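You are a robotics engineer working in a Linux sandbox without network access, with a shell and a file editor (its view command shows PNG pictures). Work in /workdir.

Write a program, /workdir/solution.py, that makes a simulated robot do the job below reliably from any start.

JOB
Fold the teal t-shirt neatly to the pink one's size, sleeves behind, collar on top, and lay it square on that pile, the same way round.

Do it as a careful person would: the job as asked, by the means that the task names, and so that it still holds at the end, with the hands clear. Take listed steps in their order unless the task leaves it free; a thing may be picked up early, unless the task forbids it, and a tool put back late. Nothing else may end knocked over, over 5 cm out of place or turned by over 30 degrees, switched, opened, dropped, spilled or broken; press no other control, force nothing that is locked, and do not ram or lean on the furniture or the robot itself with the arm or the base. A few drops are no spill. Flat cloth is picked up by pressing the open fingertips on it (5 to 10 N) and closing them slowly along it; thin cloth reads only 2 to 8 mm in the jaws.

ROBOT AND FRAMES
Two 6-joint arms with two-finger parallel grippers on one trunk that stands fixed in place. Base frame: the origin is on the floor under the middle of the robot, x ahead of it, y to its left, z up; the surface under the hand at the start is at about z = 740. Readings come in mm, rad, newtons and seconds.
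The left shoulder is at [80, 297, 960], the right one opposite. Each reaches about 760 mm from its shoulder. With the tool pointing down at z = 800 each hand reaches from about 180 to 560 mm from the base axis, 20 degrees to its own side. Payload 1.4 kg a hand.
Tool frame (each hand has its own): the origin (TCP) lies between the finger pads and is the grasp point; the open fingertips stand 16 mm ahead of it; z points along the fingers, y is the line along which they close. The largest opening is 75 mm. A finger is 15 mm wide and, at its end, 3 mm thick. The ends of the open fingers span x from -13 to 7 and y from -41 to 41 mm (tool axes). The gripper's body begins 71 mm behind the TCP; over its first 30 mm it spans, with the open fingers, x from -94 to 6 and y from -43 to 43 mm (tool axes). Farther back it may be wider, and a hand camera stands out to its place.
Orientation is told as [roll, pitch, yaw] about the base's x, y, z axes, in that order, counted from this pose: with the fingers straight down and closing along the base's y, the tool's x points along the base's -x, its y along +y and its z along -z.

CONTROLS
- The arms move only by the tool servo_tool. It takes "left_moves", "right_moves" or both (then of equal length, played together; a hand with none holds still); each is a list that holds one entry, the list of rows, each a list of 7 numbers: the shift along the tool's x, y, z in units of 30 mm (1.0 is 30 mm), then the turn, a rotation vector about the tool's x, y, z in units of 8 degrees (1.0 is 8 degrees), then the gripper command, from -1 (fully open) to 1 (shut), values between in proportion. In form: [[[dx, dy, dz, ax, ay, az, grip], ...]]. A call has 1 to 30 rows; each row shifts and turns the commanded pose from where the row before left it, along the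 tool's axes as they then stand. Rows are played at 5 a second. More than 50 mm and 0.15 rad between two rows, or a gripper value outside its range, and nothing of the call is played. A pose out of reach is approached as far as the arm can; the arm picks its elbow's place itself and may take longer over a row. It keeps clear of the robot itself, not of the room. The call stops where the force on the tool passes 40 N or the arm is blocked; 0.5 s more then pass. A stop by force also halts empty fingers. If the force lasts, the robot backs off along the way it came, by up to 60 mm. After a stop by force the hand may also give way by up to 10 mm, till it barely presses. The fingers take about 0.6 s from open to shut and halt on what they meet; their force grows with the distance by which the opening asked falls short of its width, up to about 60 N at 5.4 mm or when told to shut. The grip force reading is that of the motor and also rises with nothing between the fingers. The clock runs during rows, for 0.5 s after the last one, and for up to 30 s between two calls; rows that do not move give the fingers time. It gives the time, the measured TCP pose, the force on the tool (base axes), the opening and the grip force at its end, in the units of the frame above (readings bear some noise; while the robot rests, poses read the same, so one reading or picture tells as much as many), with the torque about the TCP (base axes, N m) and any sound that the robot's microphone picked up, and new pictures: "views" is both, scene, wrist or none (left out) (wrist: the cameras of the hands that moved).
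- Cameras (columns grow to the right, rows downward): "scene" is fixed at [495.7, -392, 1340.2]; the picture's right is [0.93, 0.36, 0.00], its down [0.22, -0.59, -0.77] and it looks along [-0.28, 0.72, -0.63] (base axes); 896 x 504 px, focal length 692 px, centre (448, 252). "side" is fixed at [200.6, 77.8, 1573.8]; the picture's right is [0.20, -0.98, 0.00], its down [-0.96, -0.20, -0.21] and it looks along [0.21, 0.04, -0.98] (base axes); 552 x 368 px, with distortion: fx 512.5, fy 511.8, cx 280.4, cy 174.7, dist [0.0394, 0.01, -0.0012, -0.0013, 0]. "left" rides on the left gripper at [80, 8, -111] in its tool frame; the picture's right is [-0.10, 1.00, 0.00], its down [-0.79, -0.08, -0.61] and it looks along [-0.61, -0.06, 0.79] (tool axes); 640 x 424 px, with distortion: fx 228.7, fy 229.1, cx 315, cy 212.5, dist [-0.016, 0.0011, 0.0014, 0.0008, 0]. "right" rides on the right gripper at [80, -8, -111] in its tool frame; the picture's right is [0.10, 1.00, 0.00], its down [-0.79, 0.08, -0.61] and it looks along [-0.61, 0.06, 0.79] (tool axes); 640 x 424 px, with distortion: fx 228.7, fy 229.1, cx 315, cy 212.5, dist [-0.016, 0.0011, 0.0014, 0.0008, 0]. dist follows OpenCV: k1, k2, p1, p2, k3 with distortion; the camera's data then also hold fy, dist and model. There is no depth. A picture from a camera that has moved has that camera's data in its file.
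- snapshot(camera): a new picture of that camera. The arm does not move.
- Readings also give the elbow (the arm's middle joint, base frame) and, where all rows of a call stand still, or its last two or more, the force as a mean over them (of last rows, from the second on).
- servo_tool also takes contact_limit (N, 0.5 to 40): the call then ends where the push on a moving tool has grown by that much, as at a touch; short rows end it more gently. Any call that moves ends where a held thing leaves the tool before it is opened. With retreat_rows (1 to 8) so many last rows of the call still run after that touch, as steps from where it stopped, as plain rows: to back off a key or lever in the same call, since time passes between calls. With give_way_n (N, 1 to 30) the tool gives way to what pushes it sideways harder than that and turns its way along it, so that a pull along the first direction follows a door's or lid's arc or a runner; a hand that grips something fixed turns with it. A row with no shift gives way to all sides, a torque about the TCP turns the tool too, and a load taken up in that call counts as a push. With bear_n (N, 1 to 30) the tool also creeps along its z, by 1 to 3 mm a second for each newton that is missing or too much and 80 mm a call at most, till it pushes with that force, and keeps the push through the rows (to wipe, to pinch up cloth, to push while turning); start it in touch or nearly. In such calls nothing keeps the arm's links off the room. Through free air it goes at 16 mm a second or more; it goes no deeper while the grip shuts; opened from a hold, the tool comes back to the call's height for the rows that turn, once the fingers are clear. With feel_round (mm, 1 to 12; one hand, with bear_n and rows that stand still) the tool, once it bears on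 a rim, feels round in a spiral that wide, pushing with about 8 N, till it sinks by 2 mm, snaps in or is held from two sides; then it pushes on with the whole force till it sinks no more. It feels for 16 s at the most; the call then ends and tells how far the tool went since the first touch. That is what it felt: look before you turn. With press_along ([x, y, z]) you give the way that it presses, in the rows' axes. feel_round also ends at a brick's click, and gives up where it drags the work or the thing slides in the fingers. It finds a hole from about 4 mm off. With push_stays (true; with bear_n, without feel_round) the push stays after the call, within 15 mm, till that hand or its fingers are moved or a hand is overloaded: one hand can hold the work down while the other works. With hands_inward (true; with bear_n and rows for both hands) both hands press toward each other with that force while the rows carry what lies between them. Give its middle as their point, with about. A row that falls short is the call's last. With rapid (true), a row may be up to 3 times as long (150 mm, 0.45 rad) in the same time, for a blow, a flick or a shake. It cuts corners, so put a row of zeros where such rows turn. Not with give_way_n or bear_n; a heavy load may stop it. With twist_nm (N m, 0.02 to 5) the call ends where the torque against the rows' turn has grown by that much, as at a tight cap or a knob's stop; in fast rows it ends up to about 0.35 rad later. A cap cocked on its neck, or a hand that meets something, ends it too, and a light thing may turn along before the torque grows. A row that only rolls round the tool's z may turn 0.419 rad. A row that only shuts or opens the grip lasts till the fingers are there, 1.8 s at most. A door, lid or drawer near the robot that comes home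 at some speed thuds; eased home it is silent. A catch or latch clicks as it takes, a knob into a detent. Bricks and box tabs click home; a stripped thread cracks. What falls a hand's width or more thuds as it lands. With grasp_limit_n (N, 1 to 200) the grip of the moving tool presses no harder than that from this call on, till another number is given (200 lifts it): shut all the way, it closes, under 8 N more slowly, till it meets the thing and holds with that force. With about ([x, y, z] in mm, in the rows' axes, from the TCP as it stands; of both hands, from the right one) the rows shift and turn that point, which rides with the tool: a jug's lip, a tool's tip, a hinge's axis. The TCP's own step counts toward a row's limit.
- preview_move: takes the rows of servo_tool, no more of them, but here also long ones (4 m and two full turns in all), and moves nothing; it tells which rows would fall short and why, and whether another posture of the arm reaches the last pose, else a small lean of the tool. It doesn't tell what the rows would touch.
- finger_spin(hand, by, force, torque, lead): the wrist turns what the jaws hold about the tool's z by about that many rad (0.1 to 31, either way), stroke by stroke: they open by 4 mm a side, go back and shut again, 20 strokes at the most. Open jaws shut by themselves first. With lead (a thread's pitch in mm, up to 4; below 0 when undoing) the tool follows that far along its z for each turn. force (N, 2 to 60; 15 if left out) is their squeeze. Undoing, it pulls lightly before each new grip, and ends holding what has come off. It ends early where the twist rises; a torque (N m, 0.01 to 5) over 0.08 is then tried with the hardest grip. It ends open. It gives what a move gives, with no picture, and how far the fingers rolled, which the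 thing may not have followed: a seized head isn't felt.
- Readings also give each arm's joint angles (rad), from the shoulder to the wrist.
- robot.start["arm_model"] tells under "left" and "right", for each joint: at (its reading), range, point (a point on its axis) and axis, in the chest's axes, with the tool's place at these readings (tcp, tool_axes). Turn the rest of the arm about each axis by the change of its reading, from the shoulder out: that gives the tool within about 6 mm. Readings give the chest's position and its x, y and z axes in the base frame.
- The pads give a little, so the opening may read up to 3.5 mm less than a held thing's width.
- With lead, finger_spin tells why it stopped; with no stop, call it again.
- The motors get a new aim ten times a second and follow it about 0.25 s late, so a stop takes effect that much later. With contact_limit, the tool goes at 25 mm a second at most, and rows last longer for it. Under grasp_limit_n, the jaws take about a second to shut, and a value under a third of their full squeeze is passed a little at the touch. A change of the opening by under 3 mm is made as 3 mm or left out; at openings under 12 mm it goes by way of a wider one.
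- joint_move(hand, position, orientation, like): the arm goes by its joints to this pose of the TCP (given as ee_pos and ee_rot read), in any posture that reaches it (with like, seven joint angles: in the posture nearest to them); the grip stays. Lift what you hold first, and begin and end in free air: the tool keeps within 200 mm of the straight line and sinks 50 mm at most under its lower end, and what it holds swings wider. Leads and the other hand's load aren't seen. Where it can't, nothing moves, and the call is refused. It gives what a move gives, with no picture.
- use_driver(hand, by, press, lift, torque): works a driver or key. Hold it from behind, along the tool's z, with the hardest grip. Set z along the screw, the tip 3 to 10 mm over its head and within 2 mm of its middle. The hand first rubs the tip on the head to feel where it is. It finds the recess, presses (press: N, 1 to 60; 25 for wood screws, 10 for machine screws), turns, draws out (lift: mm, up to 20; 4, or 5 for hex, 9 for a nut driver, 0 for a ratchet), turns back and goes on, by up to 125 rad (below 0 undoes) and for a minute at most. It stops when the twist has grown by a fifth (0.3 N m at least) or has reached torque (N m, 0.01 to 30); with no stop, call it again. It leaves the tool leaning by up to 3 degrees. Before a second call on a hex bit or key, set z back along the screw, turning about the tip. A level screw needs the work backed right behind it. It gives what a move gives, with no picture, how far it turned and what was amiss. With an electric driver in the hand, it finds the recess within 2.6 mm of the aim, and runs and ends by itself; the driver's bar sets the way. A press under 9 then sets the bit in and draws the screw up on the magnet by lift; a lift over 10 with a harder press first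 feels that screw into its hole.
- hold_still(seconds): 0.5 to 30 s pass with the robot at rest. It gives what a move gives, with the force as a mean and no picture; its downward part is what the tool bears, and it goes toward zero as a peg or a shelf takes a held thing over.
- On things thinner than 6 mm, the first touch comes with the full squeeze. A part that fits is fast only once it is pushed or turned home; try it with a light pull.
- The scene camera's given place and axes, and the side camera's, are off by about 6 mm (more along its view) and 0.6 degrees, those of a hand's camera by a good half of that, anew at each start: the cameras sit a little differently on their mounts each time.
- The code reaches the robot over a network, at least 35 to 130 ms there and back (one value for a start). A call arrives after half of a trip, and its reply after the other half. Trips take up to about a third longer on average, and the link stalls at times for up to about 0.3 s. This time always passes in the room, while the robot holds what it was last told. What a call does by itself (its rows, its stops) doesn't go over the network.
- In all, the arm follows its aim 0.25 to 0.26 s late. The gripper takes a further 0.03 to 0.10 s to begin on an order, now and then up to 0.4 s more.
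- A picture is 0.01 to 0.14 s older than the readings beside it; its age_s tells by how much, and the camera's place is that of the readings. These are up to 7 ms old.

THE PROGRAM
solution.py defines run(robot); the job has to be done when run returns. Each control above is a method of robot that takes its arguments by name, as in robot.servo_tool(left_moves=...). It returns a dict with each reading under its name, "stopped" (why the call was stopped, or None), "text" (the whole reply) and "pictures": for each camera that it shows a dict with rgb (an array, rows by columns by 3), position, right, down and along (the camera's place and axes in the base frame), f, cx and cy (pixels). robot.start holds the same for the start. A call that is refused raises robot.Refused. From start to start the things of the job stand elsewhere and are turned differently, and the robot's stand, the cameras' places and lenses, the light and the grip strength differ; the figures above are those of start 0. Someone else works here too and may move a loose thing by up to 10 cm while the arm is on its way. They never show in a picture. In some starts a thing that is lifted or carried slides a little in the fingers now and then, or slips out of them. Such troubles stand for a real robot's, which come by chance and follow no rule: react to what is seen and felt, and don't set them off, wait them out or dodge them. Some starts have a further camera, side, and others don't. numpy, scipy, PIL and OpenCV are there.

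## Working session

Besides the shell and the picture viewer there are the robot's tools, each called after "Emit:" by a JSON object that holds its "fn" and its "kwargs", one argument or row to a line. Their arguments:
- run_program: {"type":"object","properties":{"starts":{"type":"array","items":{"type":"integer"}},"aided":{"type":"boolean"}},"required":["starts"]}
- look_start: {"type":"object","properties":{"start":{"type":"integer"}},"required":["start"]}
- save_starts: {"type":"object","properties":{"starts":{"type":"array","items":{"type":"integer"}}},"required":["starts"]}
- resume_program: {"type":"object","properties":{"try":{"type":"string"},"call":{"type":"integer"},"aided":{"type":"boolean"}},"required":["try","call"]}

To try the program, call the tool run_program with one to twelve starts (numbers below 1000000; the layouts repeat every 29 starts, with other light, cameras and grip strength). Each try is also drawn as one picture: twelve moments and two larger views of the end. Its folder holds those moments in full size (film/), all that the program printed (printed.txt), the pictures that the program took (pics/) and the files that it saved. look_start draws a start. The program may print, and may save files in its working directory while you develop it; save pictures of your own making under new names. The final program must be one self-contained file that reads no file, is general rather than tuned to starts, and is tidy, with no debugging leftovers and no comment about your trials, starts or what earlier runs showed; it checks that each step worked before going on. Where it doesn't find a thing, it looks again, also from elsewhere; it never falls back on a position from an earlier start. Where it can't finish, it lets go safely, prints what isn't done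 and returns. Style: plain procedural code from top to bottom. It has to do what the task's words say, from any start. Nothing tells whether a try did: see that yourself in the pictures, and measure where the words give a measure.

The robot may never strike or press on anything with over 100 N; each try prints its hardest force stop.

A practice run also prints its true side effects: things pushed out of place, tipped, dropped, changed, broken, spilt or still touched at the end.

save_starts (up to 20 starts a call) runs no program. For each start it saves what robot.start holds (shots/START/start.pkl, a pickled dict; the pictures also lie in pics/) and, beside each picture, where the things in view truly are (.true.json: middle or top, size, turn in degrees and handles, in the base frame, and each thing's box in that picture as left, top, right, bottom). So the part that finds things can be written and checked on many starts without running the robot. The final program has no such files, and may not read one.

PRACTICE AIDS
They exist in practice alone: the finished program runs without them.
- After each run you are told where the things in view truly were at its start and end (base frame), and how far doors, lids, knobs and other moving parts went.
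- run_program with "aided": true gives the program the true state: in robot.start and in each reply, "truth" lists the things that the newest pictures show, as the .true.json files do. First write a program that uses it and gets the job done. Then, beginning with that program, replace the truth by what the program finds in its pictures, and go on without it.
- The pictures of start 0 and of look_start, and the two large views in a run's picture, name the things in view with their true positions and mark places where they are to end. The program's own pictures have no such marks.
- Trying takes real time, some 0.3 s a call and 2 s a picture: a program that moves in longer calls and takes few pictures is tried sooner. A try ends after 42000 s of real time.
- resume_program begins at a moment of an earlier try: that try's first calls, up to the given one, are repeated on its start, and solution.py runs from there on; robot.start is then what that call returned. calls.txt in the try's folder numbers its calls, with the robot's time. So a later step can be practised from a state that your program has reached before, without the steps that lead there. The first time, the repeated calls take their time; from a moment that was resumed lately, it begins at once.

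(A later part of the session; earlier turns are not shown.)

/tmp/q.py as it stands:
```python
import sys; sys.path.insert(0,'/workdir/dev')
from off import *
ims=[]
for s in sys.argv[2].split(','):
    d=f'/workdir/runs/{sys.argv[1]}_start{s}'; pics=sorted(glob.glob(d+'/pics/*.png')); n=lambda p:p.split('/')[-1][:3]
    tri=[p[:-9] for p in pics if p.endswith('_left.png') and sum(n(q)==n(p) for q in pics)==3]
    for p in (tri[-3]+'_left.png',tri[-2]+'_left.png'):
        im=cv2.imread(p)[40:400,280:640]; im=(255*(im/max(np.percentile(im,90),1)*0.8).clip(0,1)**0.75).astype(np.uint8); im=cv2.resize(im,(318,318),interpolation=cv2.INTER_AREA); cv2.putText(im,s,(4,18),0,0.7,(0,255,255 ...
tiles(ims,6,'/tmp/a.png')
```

View /tmp/top.png

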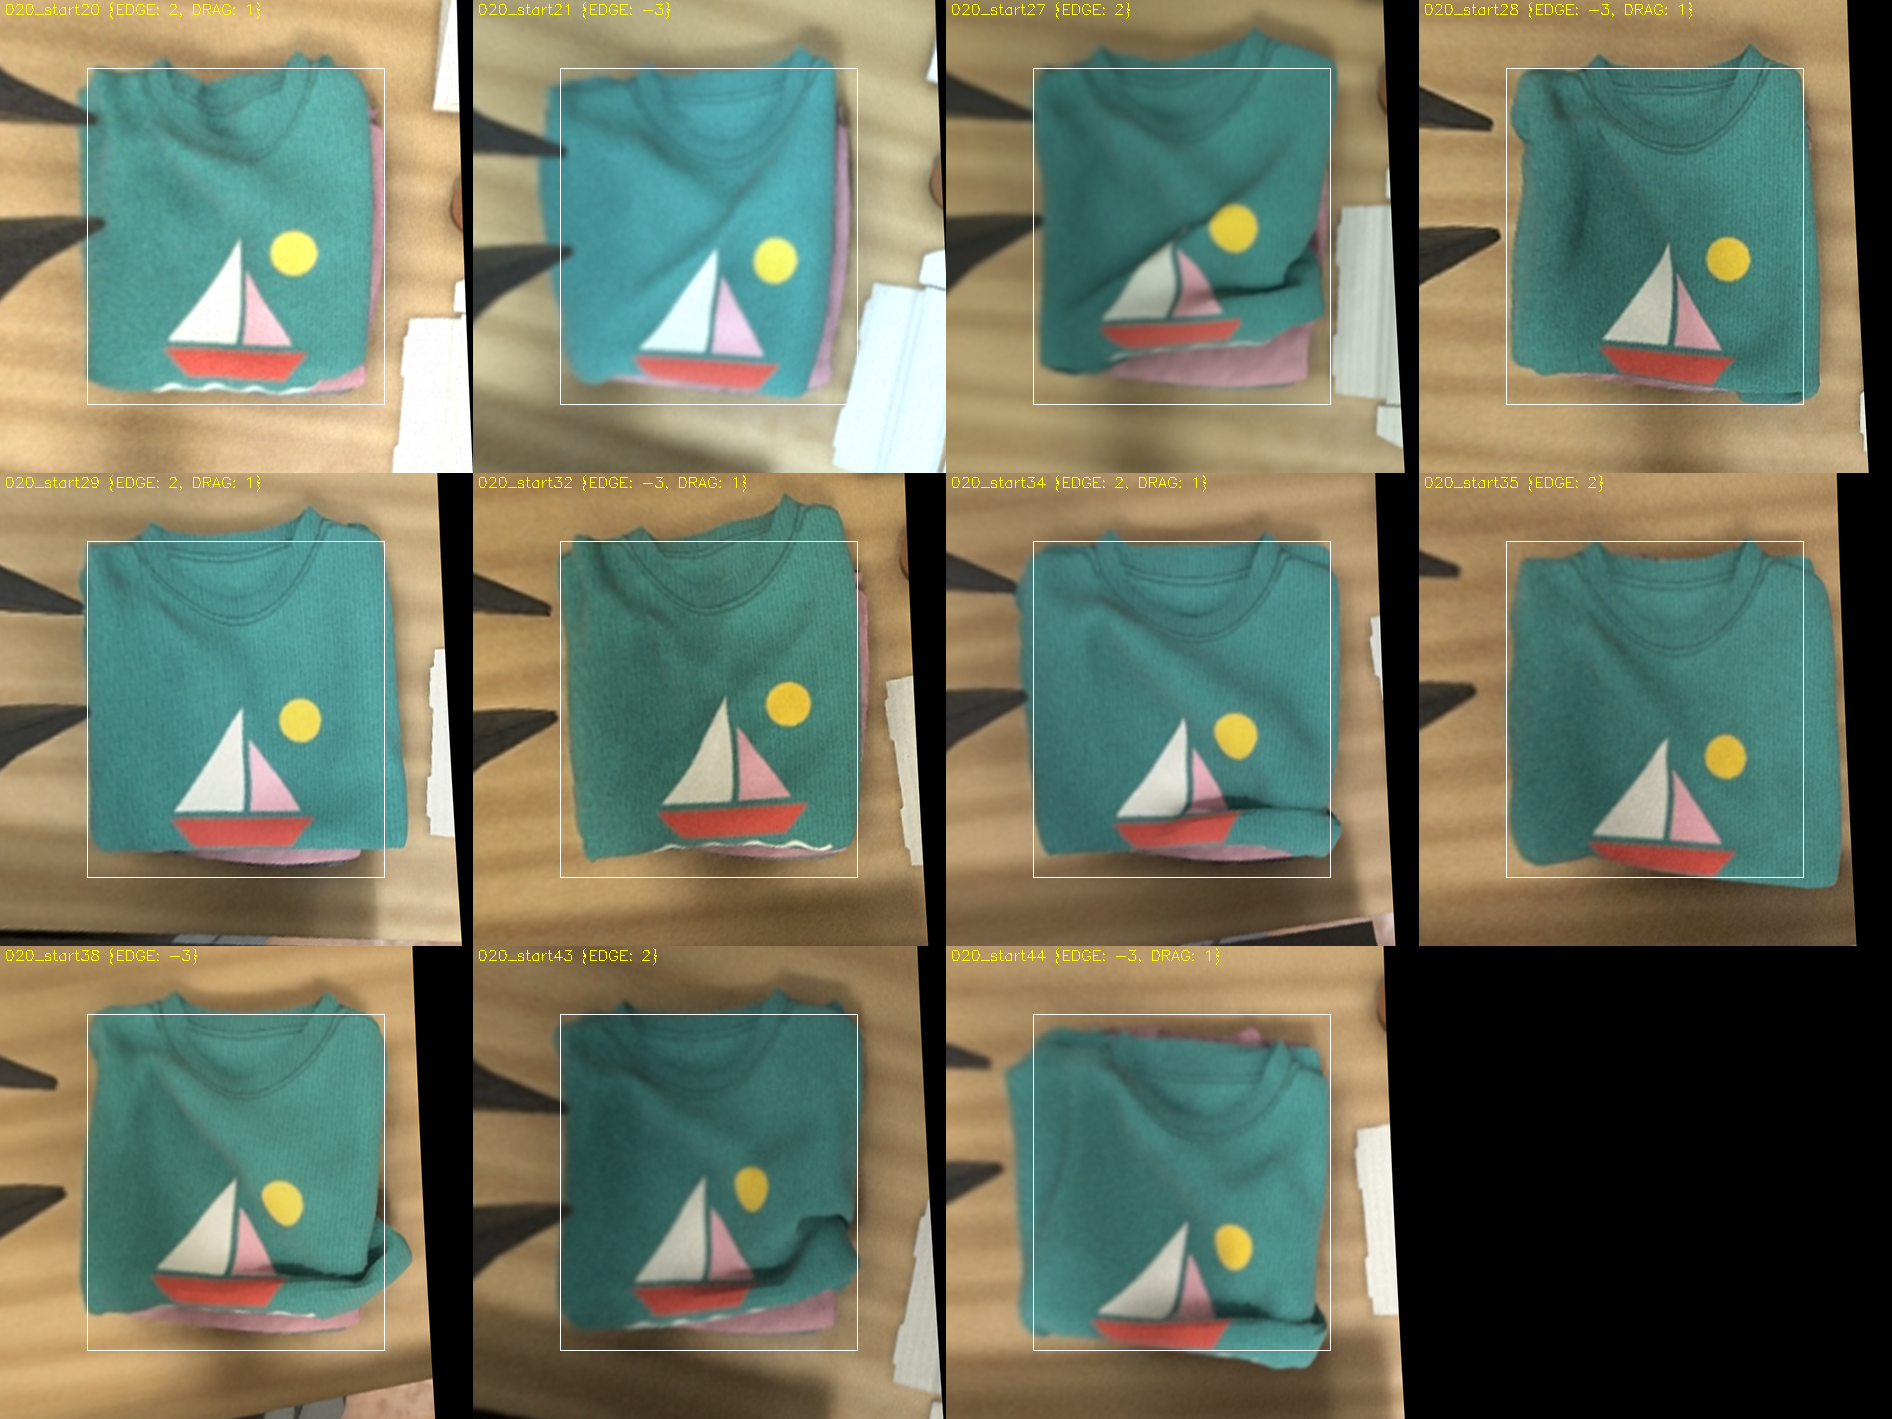

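View /tmp/a.png

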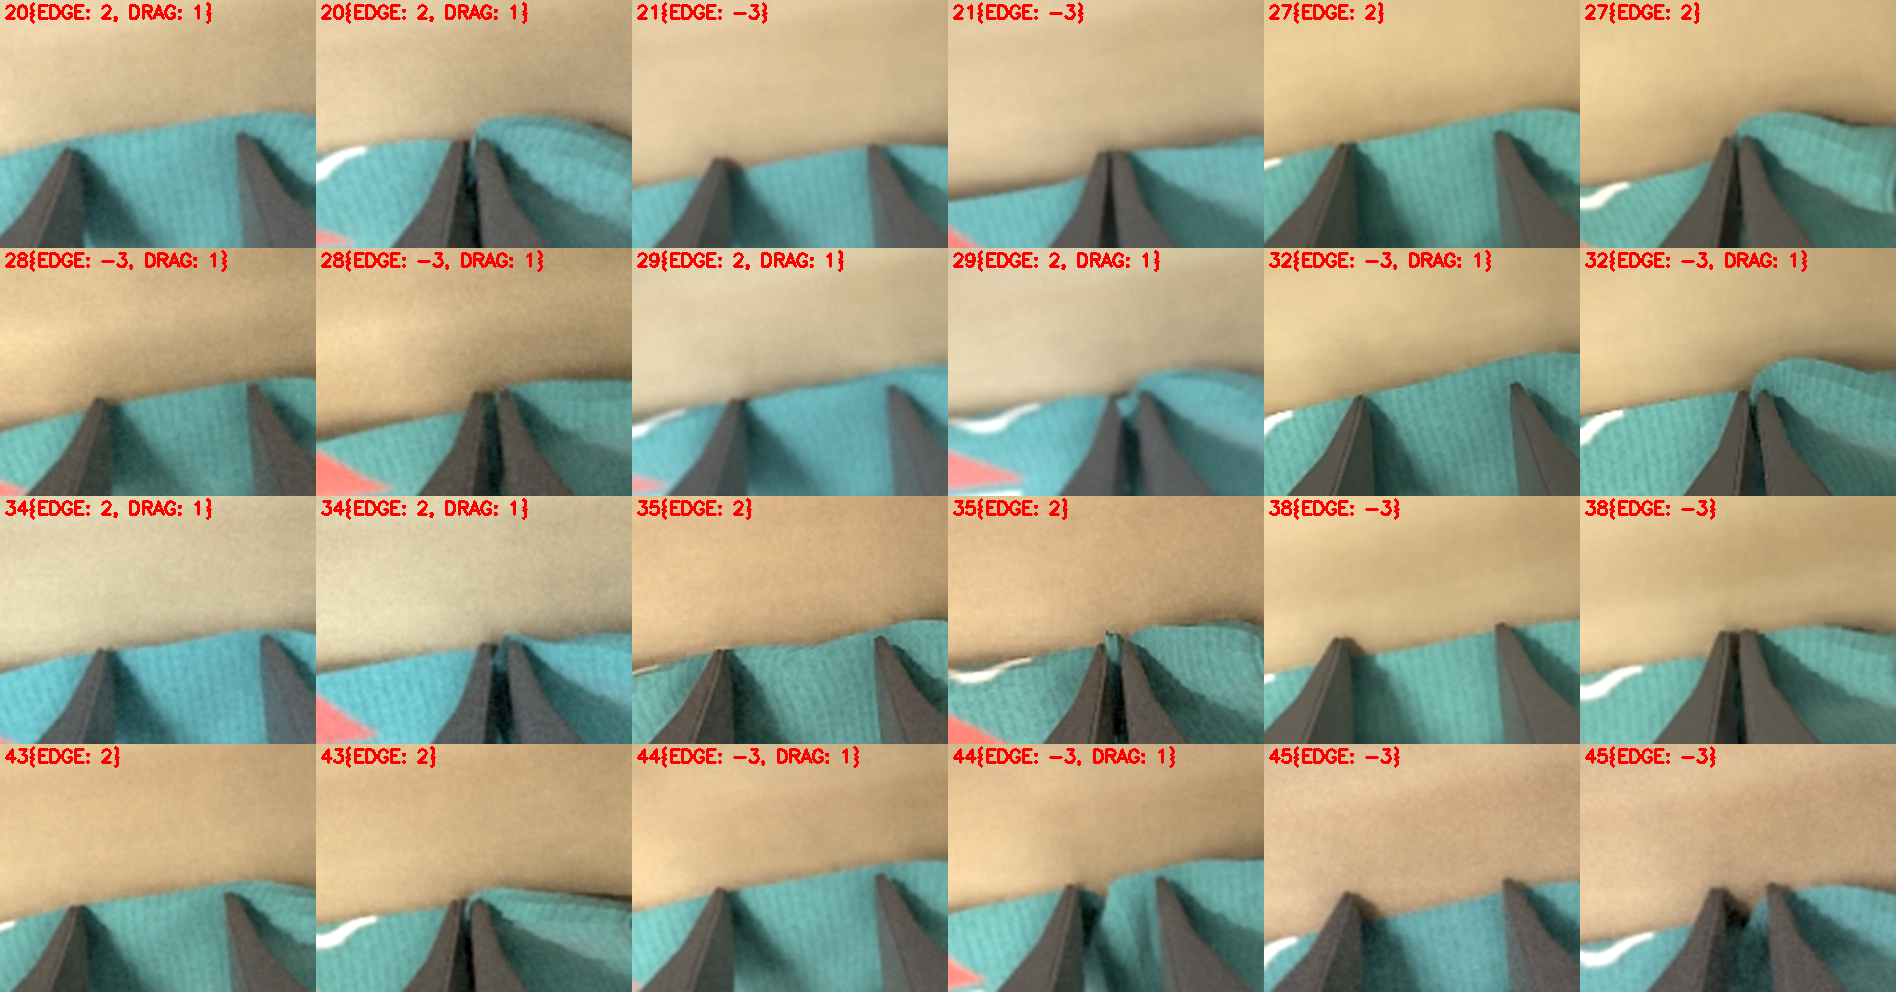

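```bash
cd /workdir; python3 /tmp/q.py 020 20,21,28,29,32,35,27,34,38,43,44; for s in 20 21 28 29 32 35 27 34 38 43 44; do echo $s $(grep 'lay_on_pile  ' runs/020_start$s/log.txt | sed -n '3,4p' | cut -c40-110 | tr -s ' ' | tr '\n' ' ') $(grep '= take_side' runs/020_start$s/log.txt | grep -o '[-0-9]*\.[0-9]'| tr '\n' ' '); done
```

```text
20 l [ 325.6 -221.4 1181.9] [-82. -1. -7.] F [ 2. 1. -0.] w 3.6 15.0 r [ 515.7 -204.7 1172.9] [ 25. -49. 7.] F [1. 0. 2.] w 3.9 56.1 -112.6 82.6
21 l [ 265.2 -281. 1184.6] [-84. -5. -9.] F [-2. 4. -1.] w 1.4 50.9 r [ 455. -237.4 1181.7] [ 19. -52. 25.] F [-2. 1. -2.] w 4.5 34.2 -113.6 78.6
28 l [ 340.9 -146.1 1180.4] [-83. 0. -10.] F [ 4. -0. 1.] w 3.8 41.6 r [ 536. -140.1 1170.8] [ 22. -57. 11.] F [6. 2. 6.] w 5.6 44.2 -117.6 82.6
29 l [ 226.6 -190.8 1178.7] [-80. 3. -8.] F [-3. 5. -4.] w 4.6 38.3 r [ 417.6 -184.6 1179.3] [ 25. -50. 7.] F [ 1. -0. 1.] w 4.6 39.7 -112.3 82.3
32 l [ 295.2 -160.9 1183.1] [-85. -3. -8.] F [ 3. -2. 2.] w 2.5 25.3 r [ 486.8 -186. 1177.4] [ 25. -52. -3.] F [2. 1. 3.] w 4.4 58.1 -115.7 80.7
35 l [ 265.2 -199.1 1178.8] [-80. 0. -7.] F [-2. 4. -3.] w 3.3 58.7 r [ 453. -223.6 1181.3] [ 27. -43. -3.] F [2. 1. 1.] w 5.5 42.1 -110.3 80.3
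27 l [ 350.7 -219.5 1180.7] [-79. 5. -9.] F [-4. 5. -3.] w 2.0 22.2 r [ 535.6 -210.5 1182.7] [ 28. -56. 6.] F [-1. 2. -1.] w 5.0 50.7 -108.8 78.8
34 l [ 249.3 -178.6 1180. ] [-82. -5. -9.] F [-4. 5. -3.] w 3.6 58.0 r [ 437.3 -207.2 1179.2] [ 21. -50. 2.] F [-0. 1. 1.] w 5.0 40.8 -109.3 79.3
38 l [ 294.3 -187.1 1183.9] [-83. -2. -8.] F [ 0. -0. 0.] w 2.7 55.6 r [ 484.6 -222.9 1176.5] [ 24. -50. -3.] F [0. 0. 1.] w 4.6 54.8 -117.2 82.2
43 l [ 250.4 -239.6 1181.9] [-83. -1. -9.] F [-2. 4. -2.] w 3.3 50.2 r [ 440.7 -205.9 1179.1] [ 22. -52. 20.] F [ 3. -1. 4.] w 4.8 49.8 -111.8 81.8
44 l [ 270.2 -148.6 1179.3] [-82. 4. -7.] F [-3. 4. -3.] w 2.7 55.8 r [ 464.7 -164.8 1177.7] [ 28. -45. -4.] F [2. 1. 1.] w 3.7 40.1 -113.9 78.9
```

View /tmp/a.png

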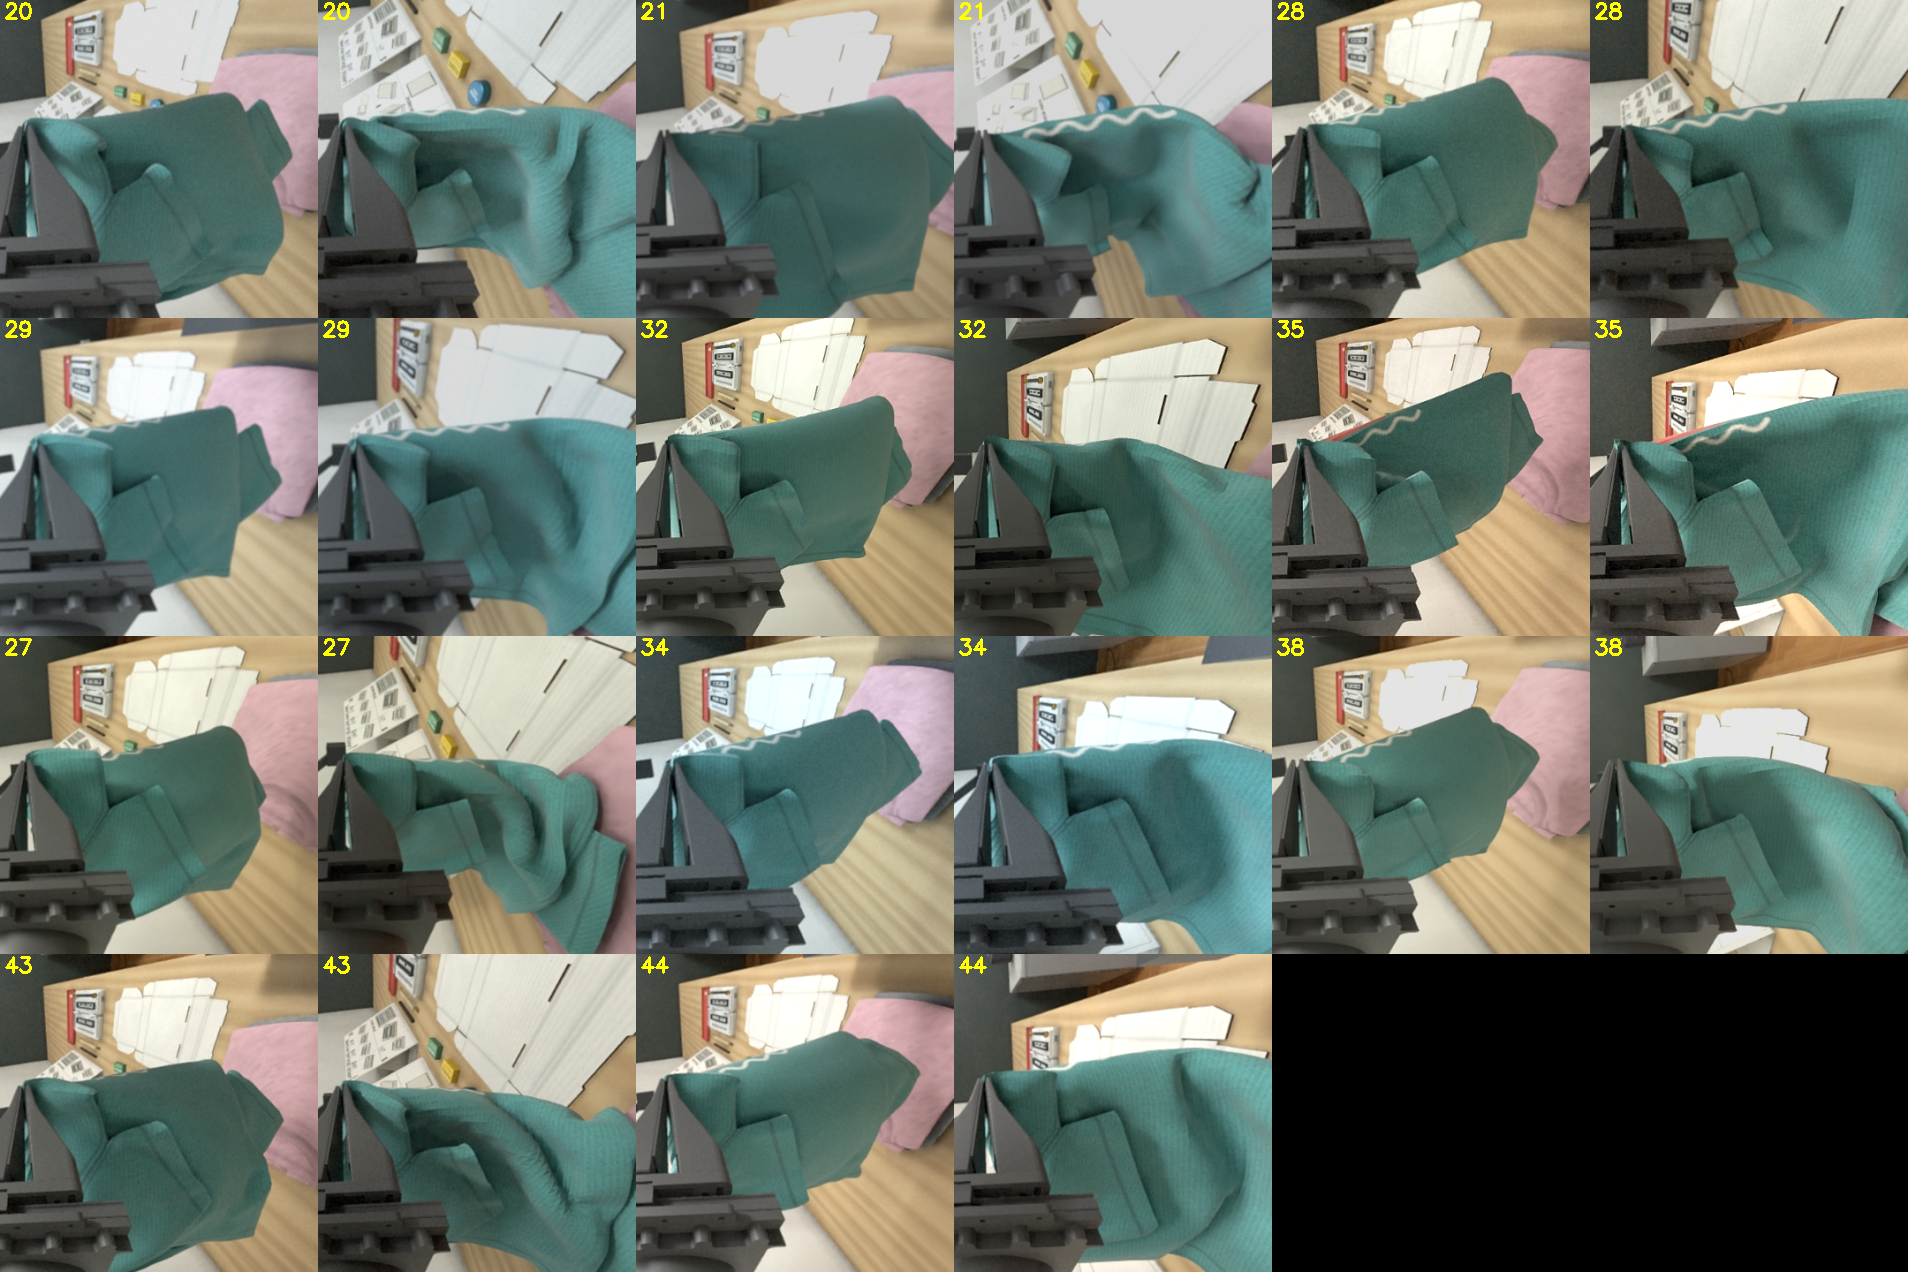

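```bash
cd /workdir; ls; ls dev src; wc -l src/*; cat dev/mk.sh; cat dev/var.py
```

```text
dev
pics
runs
runs_bad
shots
solution.py
src
start0
summ.py
dev:
base.py
clear.py
coll.py
collfit.py
collfit2.py
dry.py
dry2.py
dry3.py
e1.py
e2.py
e3.py
e4.py
e5.py
fin.py
half.py
hang.py
j1.py
j3.py
j4.py
jd.pkl
kin.py
land.py
lib1.py
mid.py
mk.sh
mkm.sh
mont.py
multi.py
off.py
pin.py
pt.py
s1.py
solution_018.py
src_010
src_011
src_012
src_013
src_014
src_016
src_017
src_017b
src_018
t1.py
t10.py
t2.py
t3.py
t4.py
t5.py
t6.py
t7.py
t8.py
t9.py
top.py
topp.py
topv.py
trk.py
var.py
vis.py
x_cal.py
x_dev.py
x_lib.py
x_multi.py

src:
a_head.py
b_kin.py
c_move.py
d_see.py
e_job.py
   61 src/a_head.py
  146 src/b_kin.py
   93 src/c_move.py
  212 src/d_see.py
  313 src/e_job.py
  825 total
cd /workdir; cat src/a_head.py src/b_kin.py src/c_move.py src/d_see.py src/e_job.py dev/x_dev.py dev/var.py > solution.py
VAR = {35: dict(EDGE=2), 38: dict(EDGE=-3), 34: dict(EDGE=2, DRAG=1), 28: dict(EDGE=-3, DRAG=1), 27: dict(EDGE=2), 21: dict(EDGE=-3),
       29: dict(EDGE=2, DRAG=1), 32: dict(EDGE=-3, DRAG=1), 43: dict(EDGE=2), 45: dict(EDGE=-3), 20: dict(EDGE=2, DRAG=1), 44: dict(EDGE=-3, DRAG=1)}
```

```bash
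cd /workdir; cat src/a_head.py src/b_kin.py src/c_move.py
```

```text
"""Folds the teal t-shirt and lays it on the pile of folded shirts.

Both hands lift the shirt by its middle and lay it down again with its lower half behind. They then lift
it by its left fold line, so that the left side and sleeve drop behind, and lay it on the pile to and fro,
which puts the right side and sleeve behind too. Every grasp is aimed by the camera of the hand that does it.

Lengths are in mm and angles in degrees. A frame on the table is (x, y, heading); on a shirt, u runs toward
the collar and v to the left. A hand's aim is (x, y, z, yaw, tilt, roll) of its fingertips.
"""
import cv2
import numpy as np
from scipy.optimize import least_squares
from scipy.spatial import cKDTree
from scipy.spatial.transform import Rotation as Rot, Slerp

LEFT, RIGHT = HANDS = ('left', 'right')
SIDE = {LEFT: 1.0, RIGHT: -1.0}
MOUNT = {hand: np.array([60, 300 * SIDE[hand], 960]) for hand in HANDS}
LINKS = np.array([20, 264, 252.3, 74])   # from the mount to the shoulder, the elbow, the wrist's first and its second joint
UP = np.array([0, 0, 1.0])
DOWN = np.diag([-1.0, 1.0, -1.0])       # tool axes with the fingers straight down
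TIP = 16.0                              # fingertips ahead of the TCP
WRIST = np.array([-44, 0, -166 - TIP])  # from the fingertips, in the tool's axes
TABLE = 740.0
CLOTH = TABLE + 2                       # top of the flat shirt
PILE_RIM = TABLE + 31                   # middle of the top shirt's rounded edge
PILE_TOP = TABLE + 41
PACKET = PILE_TOP + 15                  # rim of the folded shirt on the pile
TABLE_TOP = np.array([50, 950, -700, 600])   # the range of x and y in which things are looked for
TEAL = np.array([-0.57, -0.02])         # the shirt's tints in white light

HALF_SHIRT = [(0, 182), (292, 183), (293, 189), (281, 218), (286, 226), (377, 281), (386, 277), (447, 177),
              (466, 133), (485, 80), (500, 57), (491, 42), (487, 28), (484, 0)]
SHIRT = np.array(HALF_SHIRT + [(u, -v) for u, v in HALF_SHIRT[-2::-1]], float)

LENGTH = 484                            # from the hem to the back of the collar
CHEST = np.array([272, 400, -80, 80])   # the range of u and v that holds the print

OVERVIEW = {LEFT: np.array([305.0, 150, 1000, -12, 0, 0]), RIGHT: np.array([280.0, -100, 1000, 8, -5, 0])}
ASIDE = {LEFT: np.array([260.0, 335, 1000, 0, 0, 0]), RIGHT: np.array([260.0, -420, 1000, 0, 0, 0])}
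SURVEY = {LEFT: [(367, 110, 946, 59, -13, -1), (333, -10, 968, 36, 37, 70), (280, 170, 940, 29, -7, 64),
                 (400, 285, 1040, -27, 56, -62), (458, 285, 936, -91, -5, 1)],
          RIGHT: [(337, -134, 923, -12, -15, -8), (310, 130, 989, -18, 44, -68), (263, -27, 943, 36, 35, 67), (287, -44, 910, 79, -10, 3)]}
ERROR_SIZES = np.array([2, 1, 1.5, 2.5, 1.5, 2.5, 15, 10, 4, 4, 3, 6])
VIEW_NOISE = np.array([0.5, 0.5, 0.5, 2.3, 2.3, 2.3])
PINCH = 42                              # opening from which the cloth is pinched up
MIDDLE = 257
WIDE = 155
EDGE = 3
SHOULDER = 36
OUTSET = 8
STRETCH = 4
AHEAD = 6
NARROWER = 6
TAUT = 3
LAND = 93
SWING = 110
SPLAY = 10
CHORD = 258
DRAG = 0
SPEED = 110


# ---------------------------------------------------------------- arm geometry

def heading(degrees):
    return np.array([np.cos(np.radians(degrees)), np.sin(np.radians(degrees))])


def aim_at(spot, z, yaw, tilt=0, roll=0):
    return np.array([*spot, z, yaw, tilt, roll], float)


def tool_axes(yaw, tilt, roll):
    """Tool turned by yaw about the vertical, its fingers pointing ahead by tilt and to the right by roll."""
    return Rot.from_euler('ZXY', [yaw, -roll, -tilt], degrees=True).as_matrix() @ DOWN


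def outward(hand, point):
    """The level direction from the hand's shoulder to the point."""
    way = np.r_[point[:2] - MOUNT[hand][:2], 0]
    return way / np.linalg.norm(way)


def arm_angles(hand, tip, axes):
    """For each of these tool axes with the fingertips at tip: the arm's angles from the shoulder out, and its stretch."""
    x, z = axes[:, :, 0], axes[:, :, 2]
    wrist = tip + axes @ WRIST - MOUNT[hand]
    turn = np.arctan2(wrist[:, 1], wrist[:, 0])
    out = np.c_[np.cos(turn), np.sin(turn), 0 * turn]
    sideways = np.arcsin(np.clip(np.cross(out, z)[:, 2], -1, 1))
    pitch = np.arctan2((z * out).sum(1), z[:, 2]) % (2 * np.pi)
    ahead = (wrist * out).sum(1) - LINKS[0] - LINKS[3] * np.sin(pitch)
    up = wrist[:, 2] - LINKS[3] * np.cos(pitch)
    stretch = (ahead ** 2 + up ** 2 - LINKS[1] ** 2 - LINKS[2] ** 2) / (2 * LINKS[1] * LINKS[2])
    bend = np.arccos(np.clip(stretch, -1, 1))
    shoulder = np.arctan2(ahead, up) - np.arctan2(LINKS[2] * np.sin(bend), LINKS[1] + LINKS[2] * np.cos(bend))
    front = np.cos(pitch)[:, None] * out - np.sin(pitch)[:, None] * UP
    roll = np.arctan2((np.cross(front, x) * z).sum(1), (front * x).sum(1))
    return np.array([turn, shoulder, bend, pitch - shoulder - bend, sideways, roll, stretch])


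def effects(hand, tip, axes):
    """How each error of an arm turns (rows 0 to 2) and shifts (rows 3 to 5) its hand's camera about the fingertips.

    The errors are those of its six joints, of the place of the whole arm, and of the camera's place on the gripper.
    """
    turn, *bends = arm_angles(hand, tip, axes[None])[:4, 0]
    out, across = np.array([[np.cos(turn), np.sin(turn), 0], [-np.sin(turn), np.cos(turn), 0]])
    links = [np.sin(slope) * out + np.cos(slope) * UP for slope in (np.pi / 2, *np.cumsum(bends))]
    points = MOUNT[hand] + np.cumsum([0 * UP, *(LINKS[:, None] * links), 0 * UP], axis=0)
    pins = np.array([UP, across, across, across, np.cross(across, links[3]), axes[:, 2]])
    return np.block([[pins.T, np.zeros((3, 6))], [np.radians(np.cross(pins, tip - points)).T, np.eye(3), axes]])


def misreading(rig, hand, tip, axes):
    """The shift and the turn that take a pose of the fingertips as it is read to the true one."""
    twist = effects(hand, tip, axes)[:, :9] @ rig['errors'][hand][:9]
    return twist[3:], Rot.from_rotvec(twist[:3], degrees=True).as_matrix()


def room(hand, tip, axes):
    """How far (about in rad) each of these tool axes, with the fingertips at tip, is from the arm's limits."""
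    _, _, bend, nod, sideways, roll, stretch = arm_angles(hand, tip, axes)
    joints = [3 * (0.97 - stretch), 2.76 - bend, 1.5 - abs(nod - 0.24), 1.45 - abs(sideways), 2.0 - abs(roll)]
    bulk = np.array([[80, 0, -127], [-75, 20, -101], [-75, -20, -101], [-10, 25, -101], [-10, -25, -101]])
    points = tip + np.einsum('nij,kj->nki', axes, bulk)
    stand = np.maximum(points[..., 0] - 182, points[..., 2] - 865) - [8, 31, 31, 23, 23]
    return np.min(joints + [stand.min(1) / 100], axis=0)


def posture(hand, tip, wanted, before):
    """Tool axes within reach that are nearest to those wanted: leaned along the arm and turned as little as may be."""
    if room(hand, tip, wanted[None])[0] > 0.03:
        return wanted
    lean, sway, turn = (a.ravel() for a in np.meshgrid(np.arange(-20, 96, 3.0), np.arange(-24, 25, 6.0), np.arange(-48, 49, 8.0)))
    x, y, _ = outward(hand, tip)
    axes = (Rot.from_rotvec(np.outer(lean, [y, -x, 0]) + np.outer(sway, [x, y, 0]), degrees=True)
            * Rot.from_rotvec(np.outer(turn, [0, 0, 1]), degrees=True)).as_matrix() @ wanted
    jump = np.degrees(np.arccos(np.clip((np.einsum('nij,ij->n', axes, before) - 1) / 2, -1, 1)))
    cost = lean ** 2 + 2 * sway ** 2 + 2 * turn ** 2 + jump ** 2 + 1e6 * np.maximum(0.03 - room(hand, tip, axes), 0)
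    return axes[cost.argmin()]


def as_read(rig, hand, aim):
    """The fingertips' place and the tool's axes as they will be read when the hand is truly at aim."""
    tip, axes = np.array(aim[:3], float), tool_axes(*aim[3:])
    shift, turn = misreading(rig, hand, tip, axes)
    return tip - shift, turn.T @ axes


def least_tilt(rig, hand, spot, yaw):
    """The smallest tilt with which the hand reaches this spot of the table at ease."""
    for tilt in range(46):
        tip, axes = as_read(rig, hand, aim_at(spot, TABLE, yaw, tilt))
        if room(hand, tip, axes[None])[0] > 0.06:
            break
    return tilt


def read_pose(rig, hand):
    """Where the fingertips are read to be, and the tool's axes."""
    axes = Rot.from_euler('xyz', rig['now'][hand + '_ee_rot']).as_matrix() @ DOWN
    return np.array(rig['now'][hand + '_ee_pos']) + TIP * axes[:, 2], axes


def fingertips(rig, hand):
    tip, axes = read_pose(rig, hand)
    return tip + misreading(rig, hand, tip, axes)[0]


def grip_value(opening):
    return float(np.clip(1 - opening / 37.5, -1, 1))


def plan(rig, keys, speed):
    """Poses, row by row, through keys, each of which maps the hands that move to their aims; and each key's row."""
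    hands = list(keys[0])
    tips = {h: [read_pose(rig, h)[0]] for h in hands}
    axes = {h: [read_pose(rig, h)[1]] for h in hands}
    last = {h: np.r_[fingertips(rig, h), rig['aim'][h][3:]] for h in hands}
    marks = []
    for key in keys:
        change = {h: np.array(key[h], float) - last[h] for h in hands}
        steps = int(max(np.abs(change[h] * [1, 1, 1, 2, 2, 2]).max() for h in hands) / 35) + 1
        for h in hands:
            for share in np.arange(1, steps + 1) / steps:
                tip, wanted = as_read(rig, h, last[h] + share * change[h])
                tips[h].append(tip)
                axes[h].append(posture(h, tip, wanted, axes[h][-1]))
            last[h] = np.array(key[h], float)
        marks.append(len(tips[hands[0]]) - 1)
    turns = {h: Rot.from_matrix(axes[h]) for h in hands}
    effort = np.max([np.linalg.norm(np.diff(tips[h], axis=0), axis=1) / (speed / 5) for h in hands]
                    + [(turns[h][:-1].inv() * turns[h][1:]).magnitude() / 0.13 for h in hands], axis=0)
    clock = np.r_[0, np.cumsum(effort + 1e-6)]
    pace = np.r_[0, 0.5, np.ones(int(clock[-1])), 0.5]
    times = np.minimum(np.cumsum(pace) / pace.sum(), 1) * clock[-1]
    path = {h: (np.array([np.interp(times, clock, c) for c in np.transpose(tips[h])]).T,
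                Slerp(clock, turns[h])(times).as_matrix()) for h in hands}
    return path, np.searchsorted(times, clock[marks] - 1e-6)


def rows_along(tips, axes, opening):
    shifts = np.einsum('nij,ni->nj', axes[:-1], np.diff(tips - TIP * axes[:, :, 2], axis=0)) / 30
    turns = Rot.from_matrix(axes[:-1].transpose(0, 2, 1) @ axes[1:]).as_rotvec(degrees=True) / 8
    return np.c_[shifts, turns, np.full(len(shifts), grip_value(opening))].tolist()


# ---------------------------------------------------------------- moving

class Trouble(Exception):
    """A step of the job did not work."""


class Slip(Trouble):
    """The shirt has slipped out of a hand."""


def play(rig, rows, **options):
    try:
        rig['now'] = rig['robot'].servo_tool(**{hand + '_moves': [rows[hand]] for hand in rows}, **options)
    except rig['robot'].Refused as refusal:
        rig['now'] = dict(rig['robot'].hold_still(seconds=0.5), stopped='refused: %s' % refusal)


def holds(rig, hand):
    return rig['opening'][hand] == 0 and 1.2 < rig['now'][hand + '_grip_width'] < 12


def glide(rig, keys, speed=220, watch=True):
    """Moves the hands through keys, and makes sure that those which hold the shirt keep it."""
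    holding = [hand for hand in HANDS if holds(rig, hand) and (watch or hand not in keys[0])]
    for _ in range(3):
        path, marks = plan(rig, keys, speed)
        for first in range(0, marks[-1], 30):
            part = slice(first, first + 31)
            play(rig, {h: rows_along(tips[part], axes[part], rig['opening'][h]) for h, (tips, axes) in path.items()})
            lost = [hand for hand in holding if not holds(rig, hand)]
            if rig['now']['stopped'] or lost:
                break
        row = first + np.argmin(sum(np.linalg.norm(path[h][0][part] - read_pose(rig, h)[0], axis=1) for h in path))
        reached = min(np.searchsorted(marks, row), len(keys) - 1)
        rig['aim'].update({h: np.array(keys[reached if rig['now']['stopped'] or lost else -1][h], float) for h in path})
        if lost:
            raise Slip('the shirt slipped out of the %s hand' % lost[0])
        if not rig['now']['stopped']:
            return
        if not any(word in rig['now']['stopped'] for word in ('left the tool', 'refused')):
            break
        keys = keys[reached:]
    raise Trouble('an arm was stopped: ' + rig['now']['stopped'])


def shift(rig, hands, steps, watch=True):
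    """Moves the hands by steps, each counted from where they are now."""
    tips = {h: fingertips(rig, h) for h in hands}
    glide(rig, [{h: (*(tips[h] + step), *rig['aim'][h][3:]) for h in hands} for step in steps], 125, watch)


def skid(rig, hand):
    """The way, in the tool's axes, by which the soft arm lets the fingertips skid under the pinching force."""
    tip, axes = read_pose(rig, hand)
    out = outward(hand, tip)
    return (5 + 36 * (axes[:, 2] @ out)) * out @ axes


def bear(rig, hand, openings, against_skid):
    """Presses the fingertips straight down while the fingers go through the openings."""
    step = -against_skid * skid(rig, hand) / 30 / len(openings)
    rows = [[*(step + [0.01 * (-1) ** i, 0, 0]).tolist(), 0, 0, 0, grip_value(opening)] for i, opening in enumerate(openings)]
    play(rig, {hand: rows}, bear_n=6, press_along=(-read_pose(rig, hand)[1][2]).tolist())


def set_fingers(rig, hands, opening):
    rig['opening'].update({h: opening for h in hands})
    play(rig, {h: [[0, 0, 0, 0, 0, 0, grip_value(opening)]] * 2 for h in hands})


def let_go(rig, hands, away=(0, 0)):
    """Opens the fingers just enough and draws them off the cloth, a little toward away and then up."""
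    set_fingers(rig, hands, 22)
    rig['picked'] = {}
    shift(rig, hands, [(*away, 12), (*away, 70)])


def put_back(rig):
    """Lays what the hands still hold down where it was picked up, and lets go."""
    picked = rig['picked']
    if any(holds(rig, h) for h in picked):
        tips = {h: fingertips(rig, h) for h in picked}
        halfway = {h: aim_at((tips[h] + picked[h][:3])[:2] / 2, tips[h][2], *rig['aim'][h][3:]) for h in picked}
        glide(rig, [halfway, picked], 100, watch=False)
    let_go(rig, HANDS)


def draw_back(rig):
    """Takes both hands up and away; first the one that reaches farther across."""
    for hand in sorted(HANDS, key=lambda h: SIDE[h] * fingertips(rig, h)[1]):
        glide(rig, [{hand: OVERVIEW[hand]}])
```

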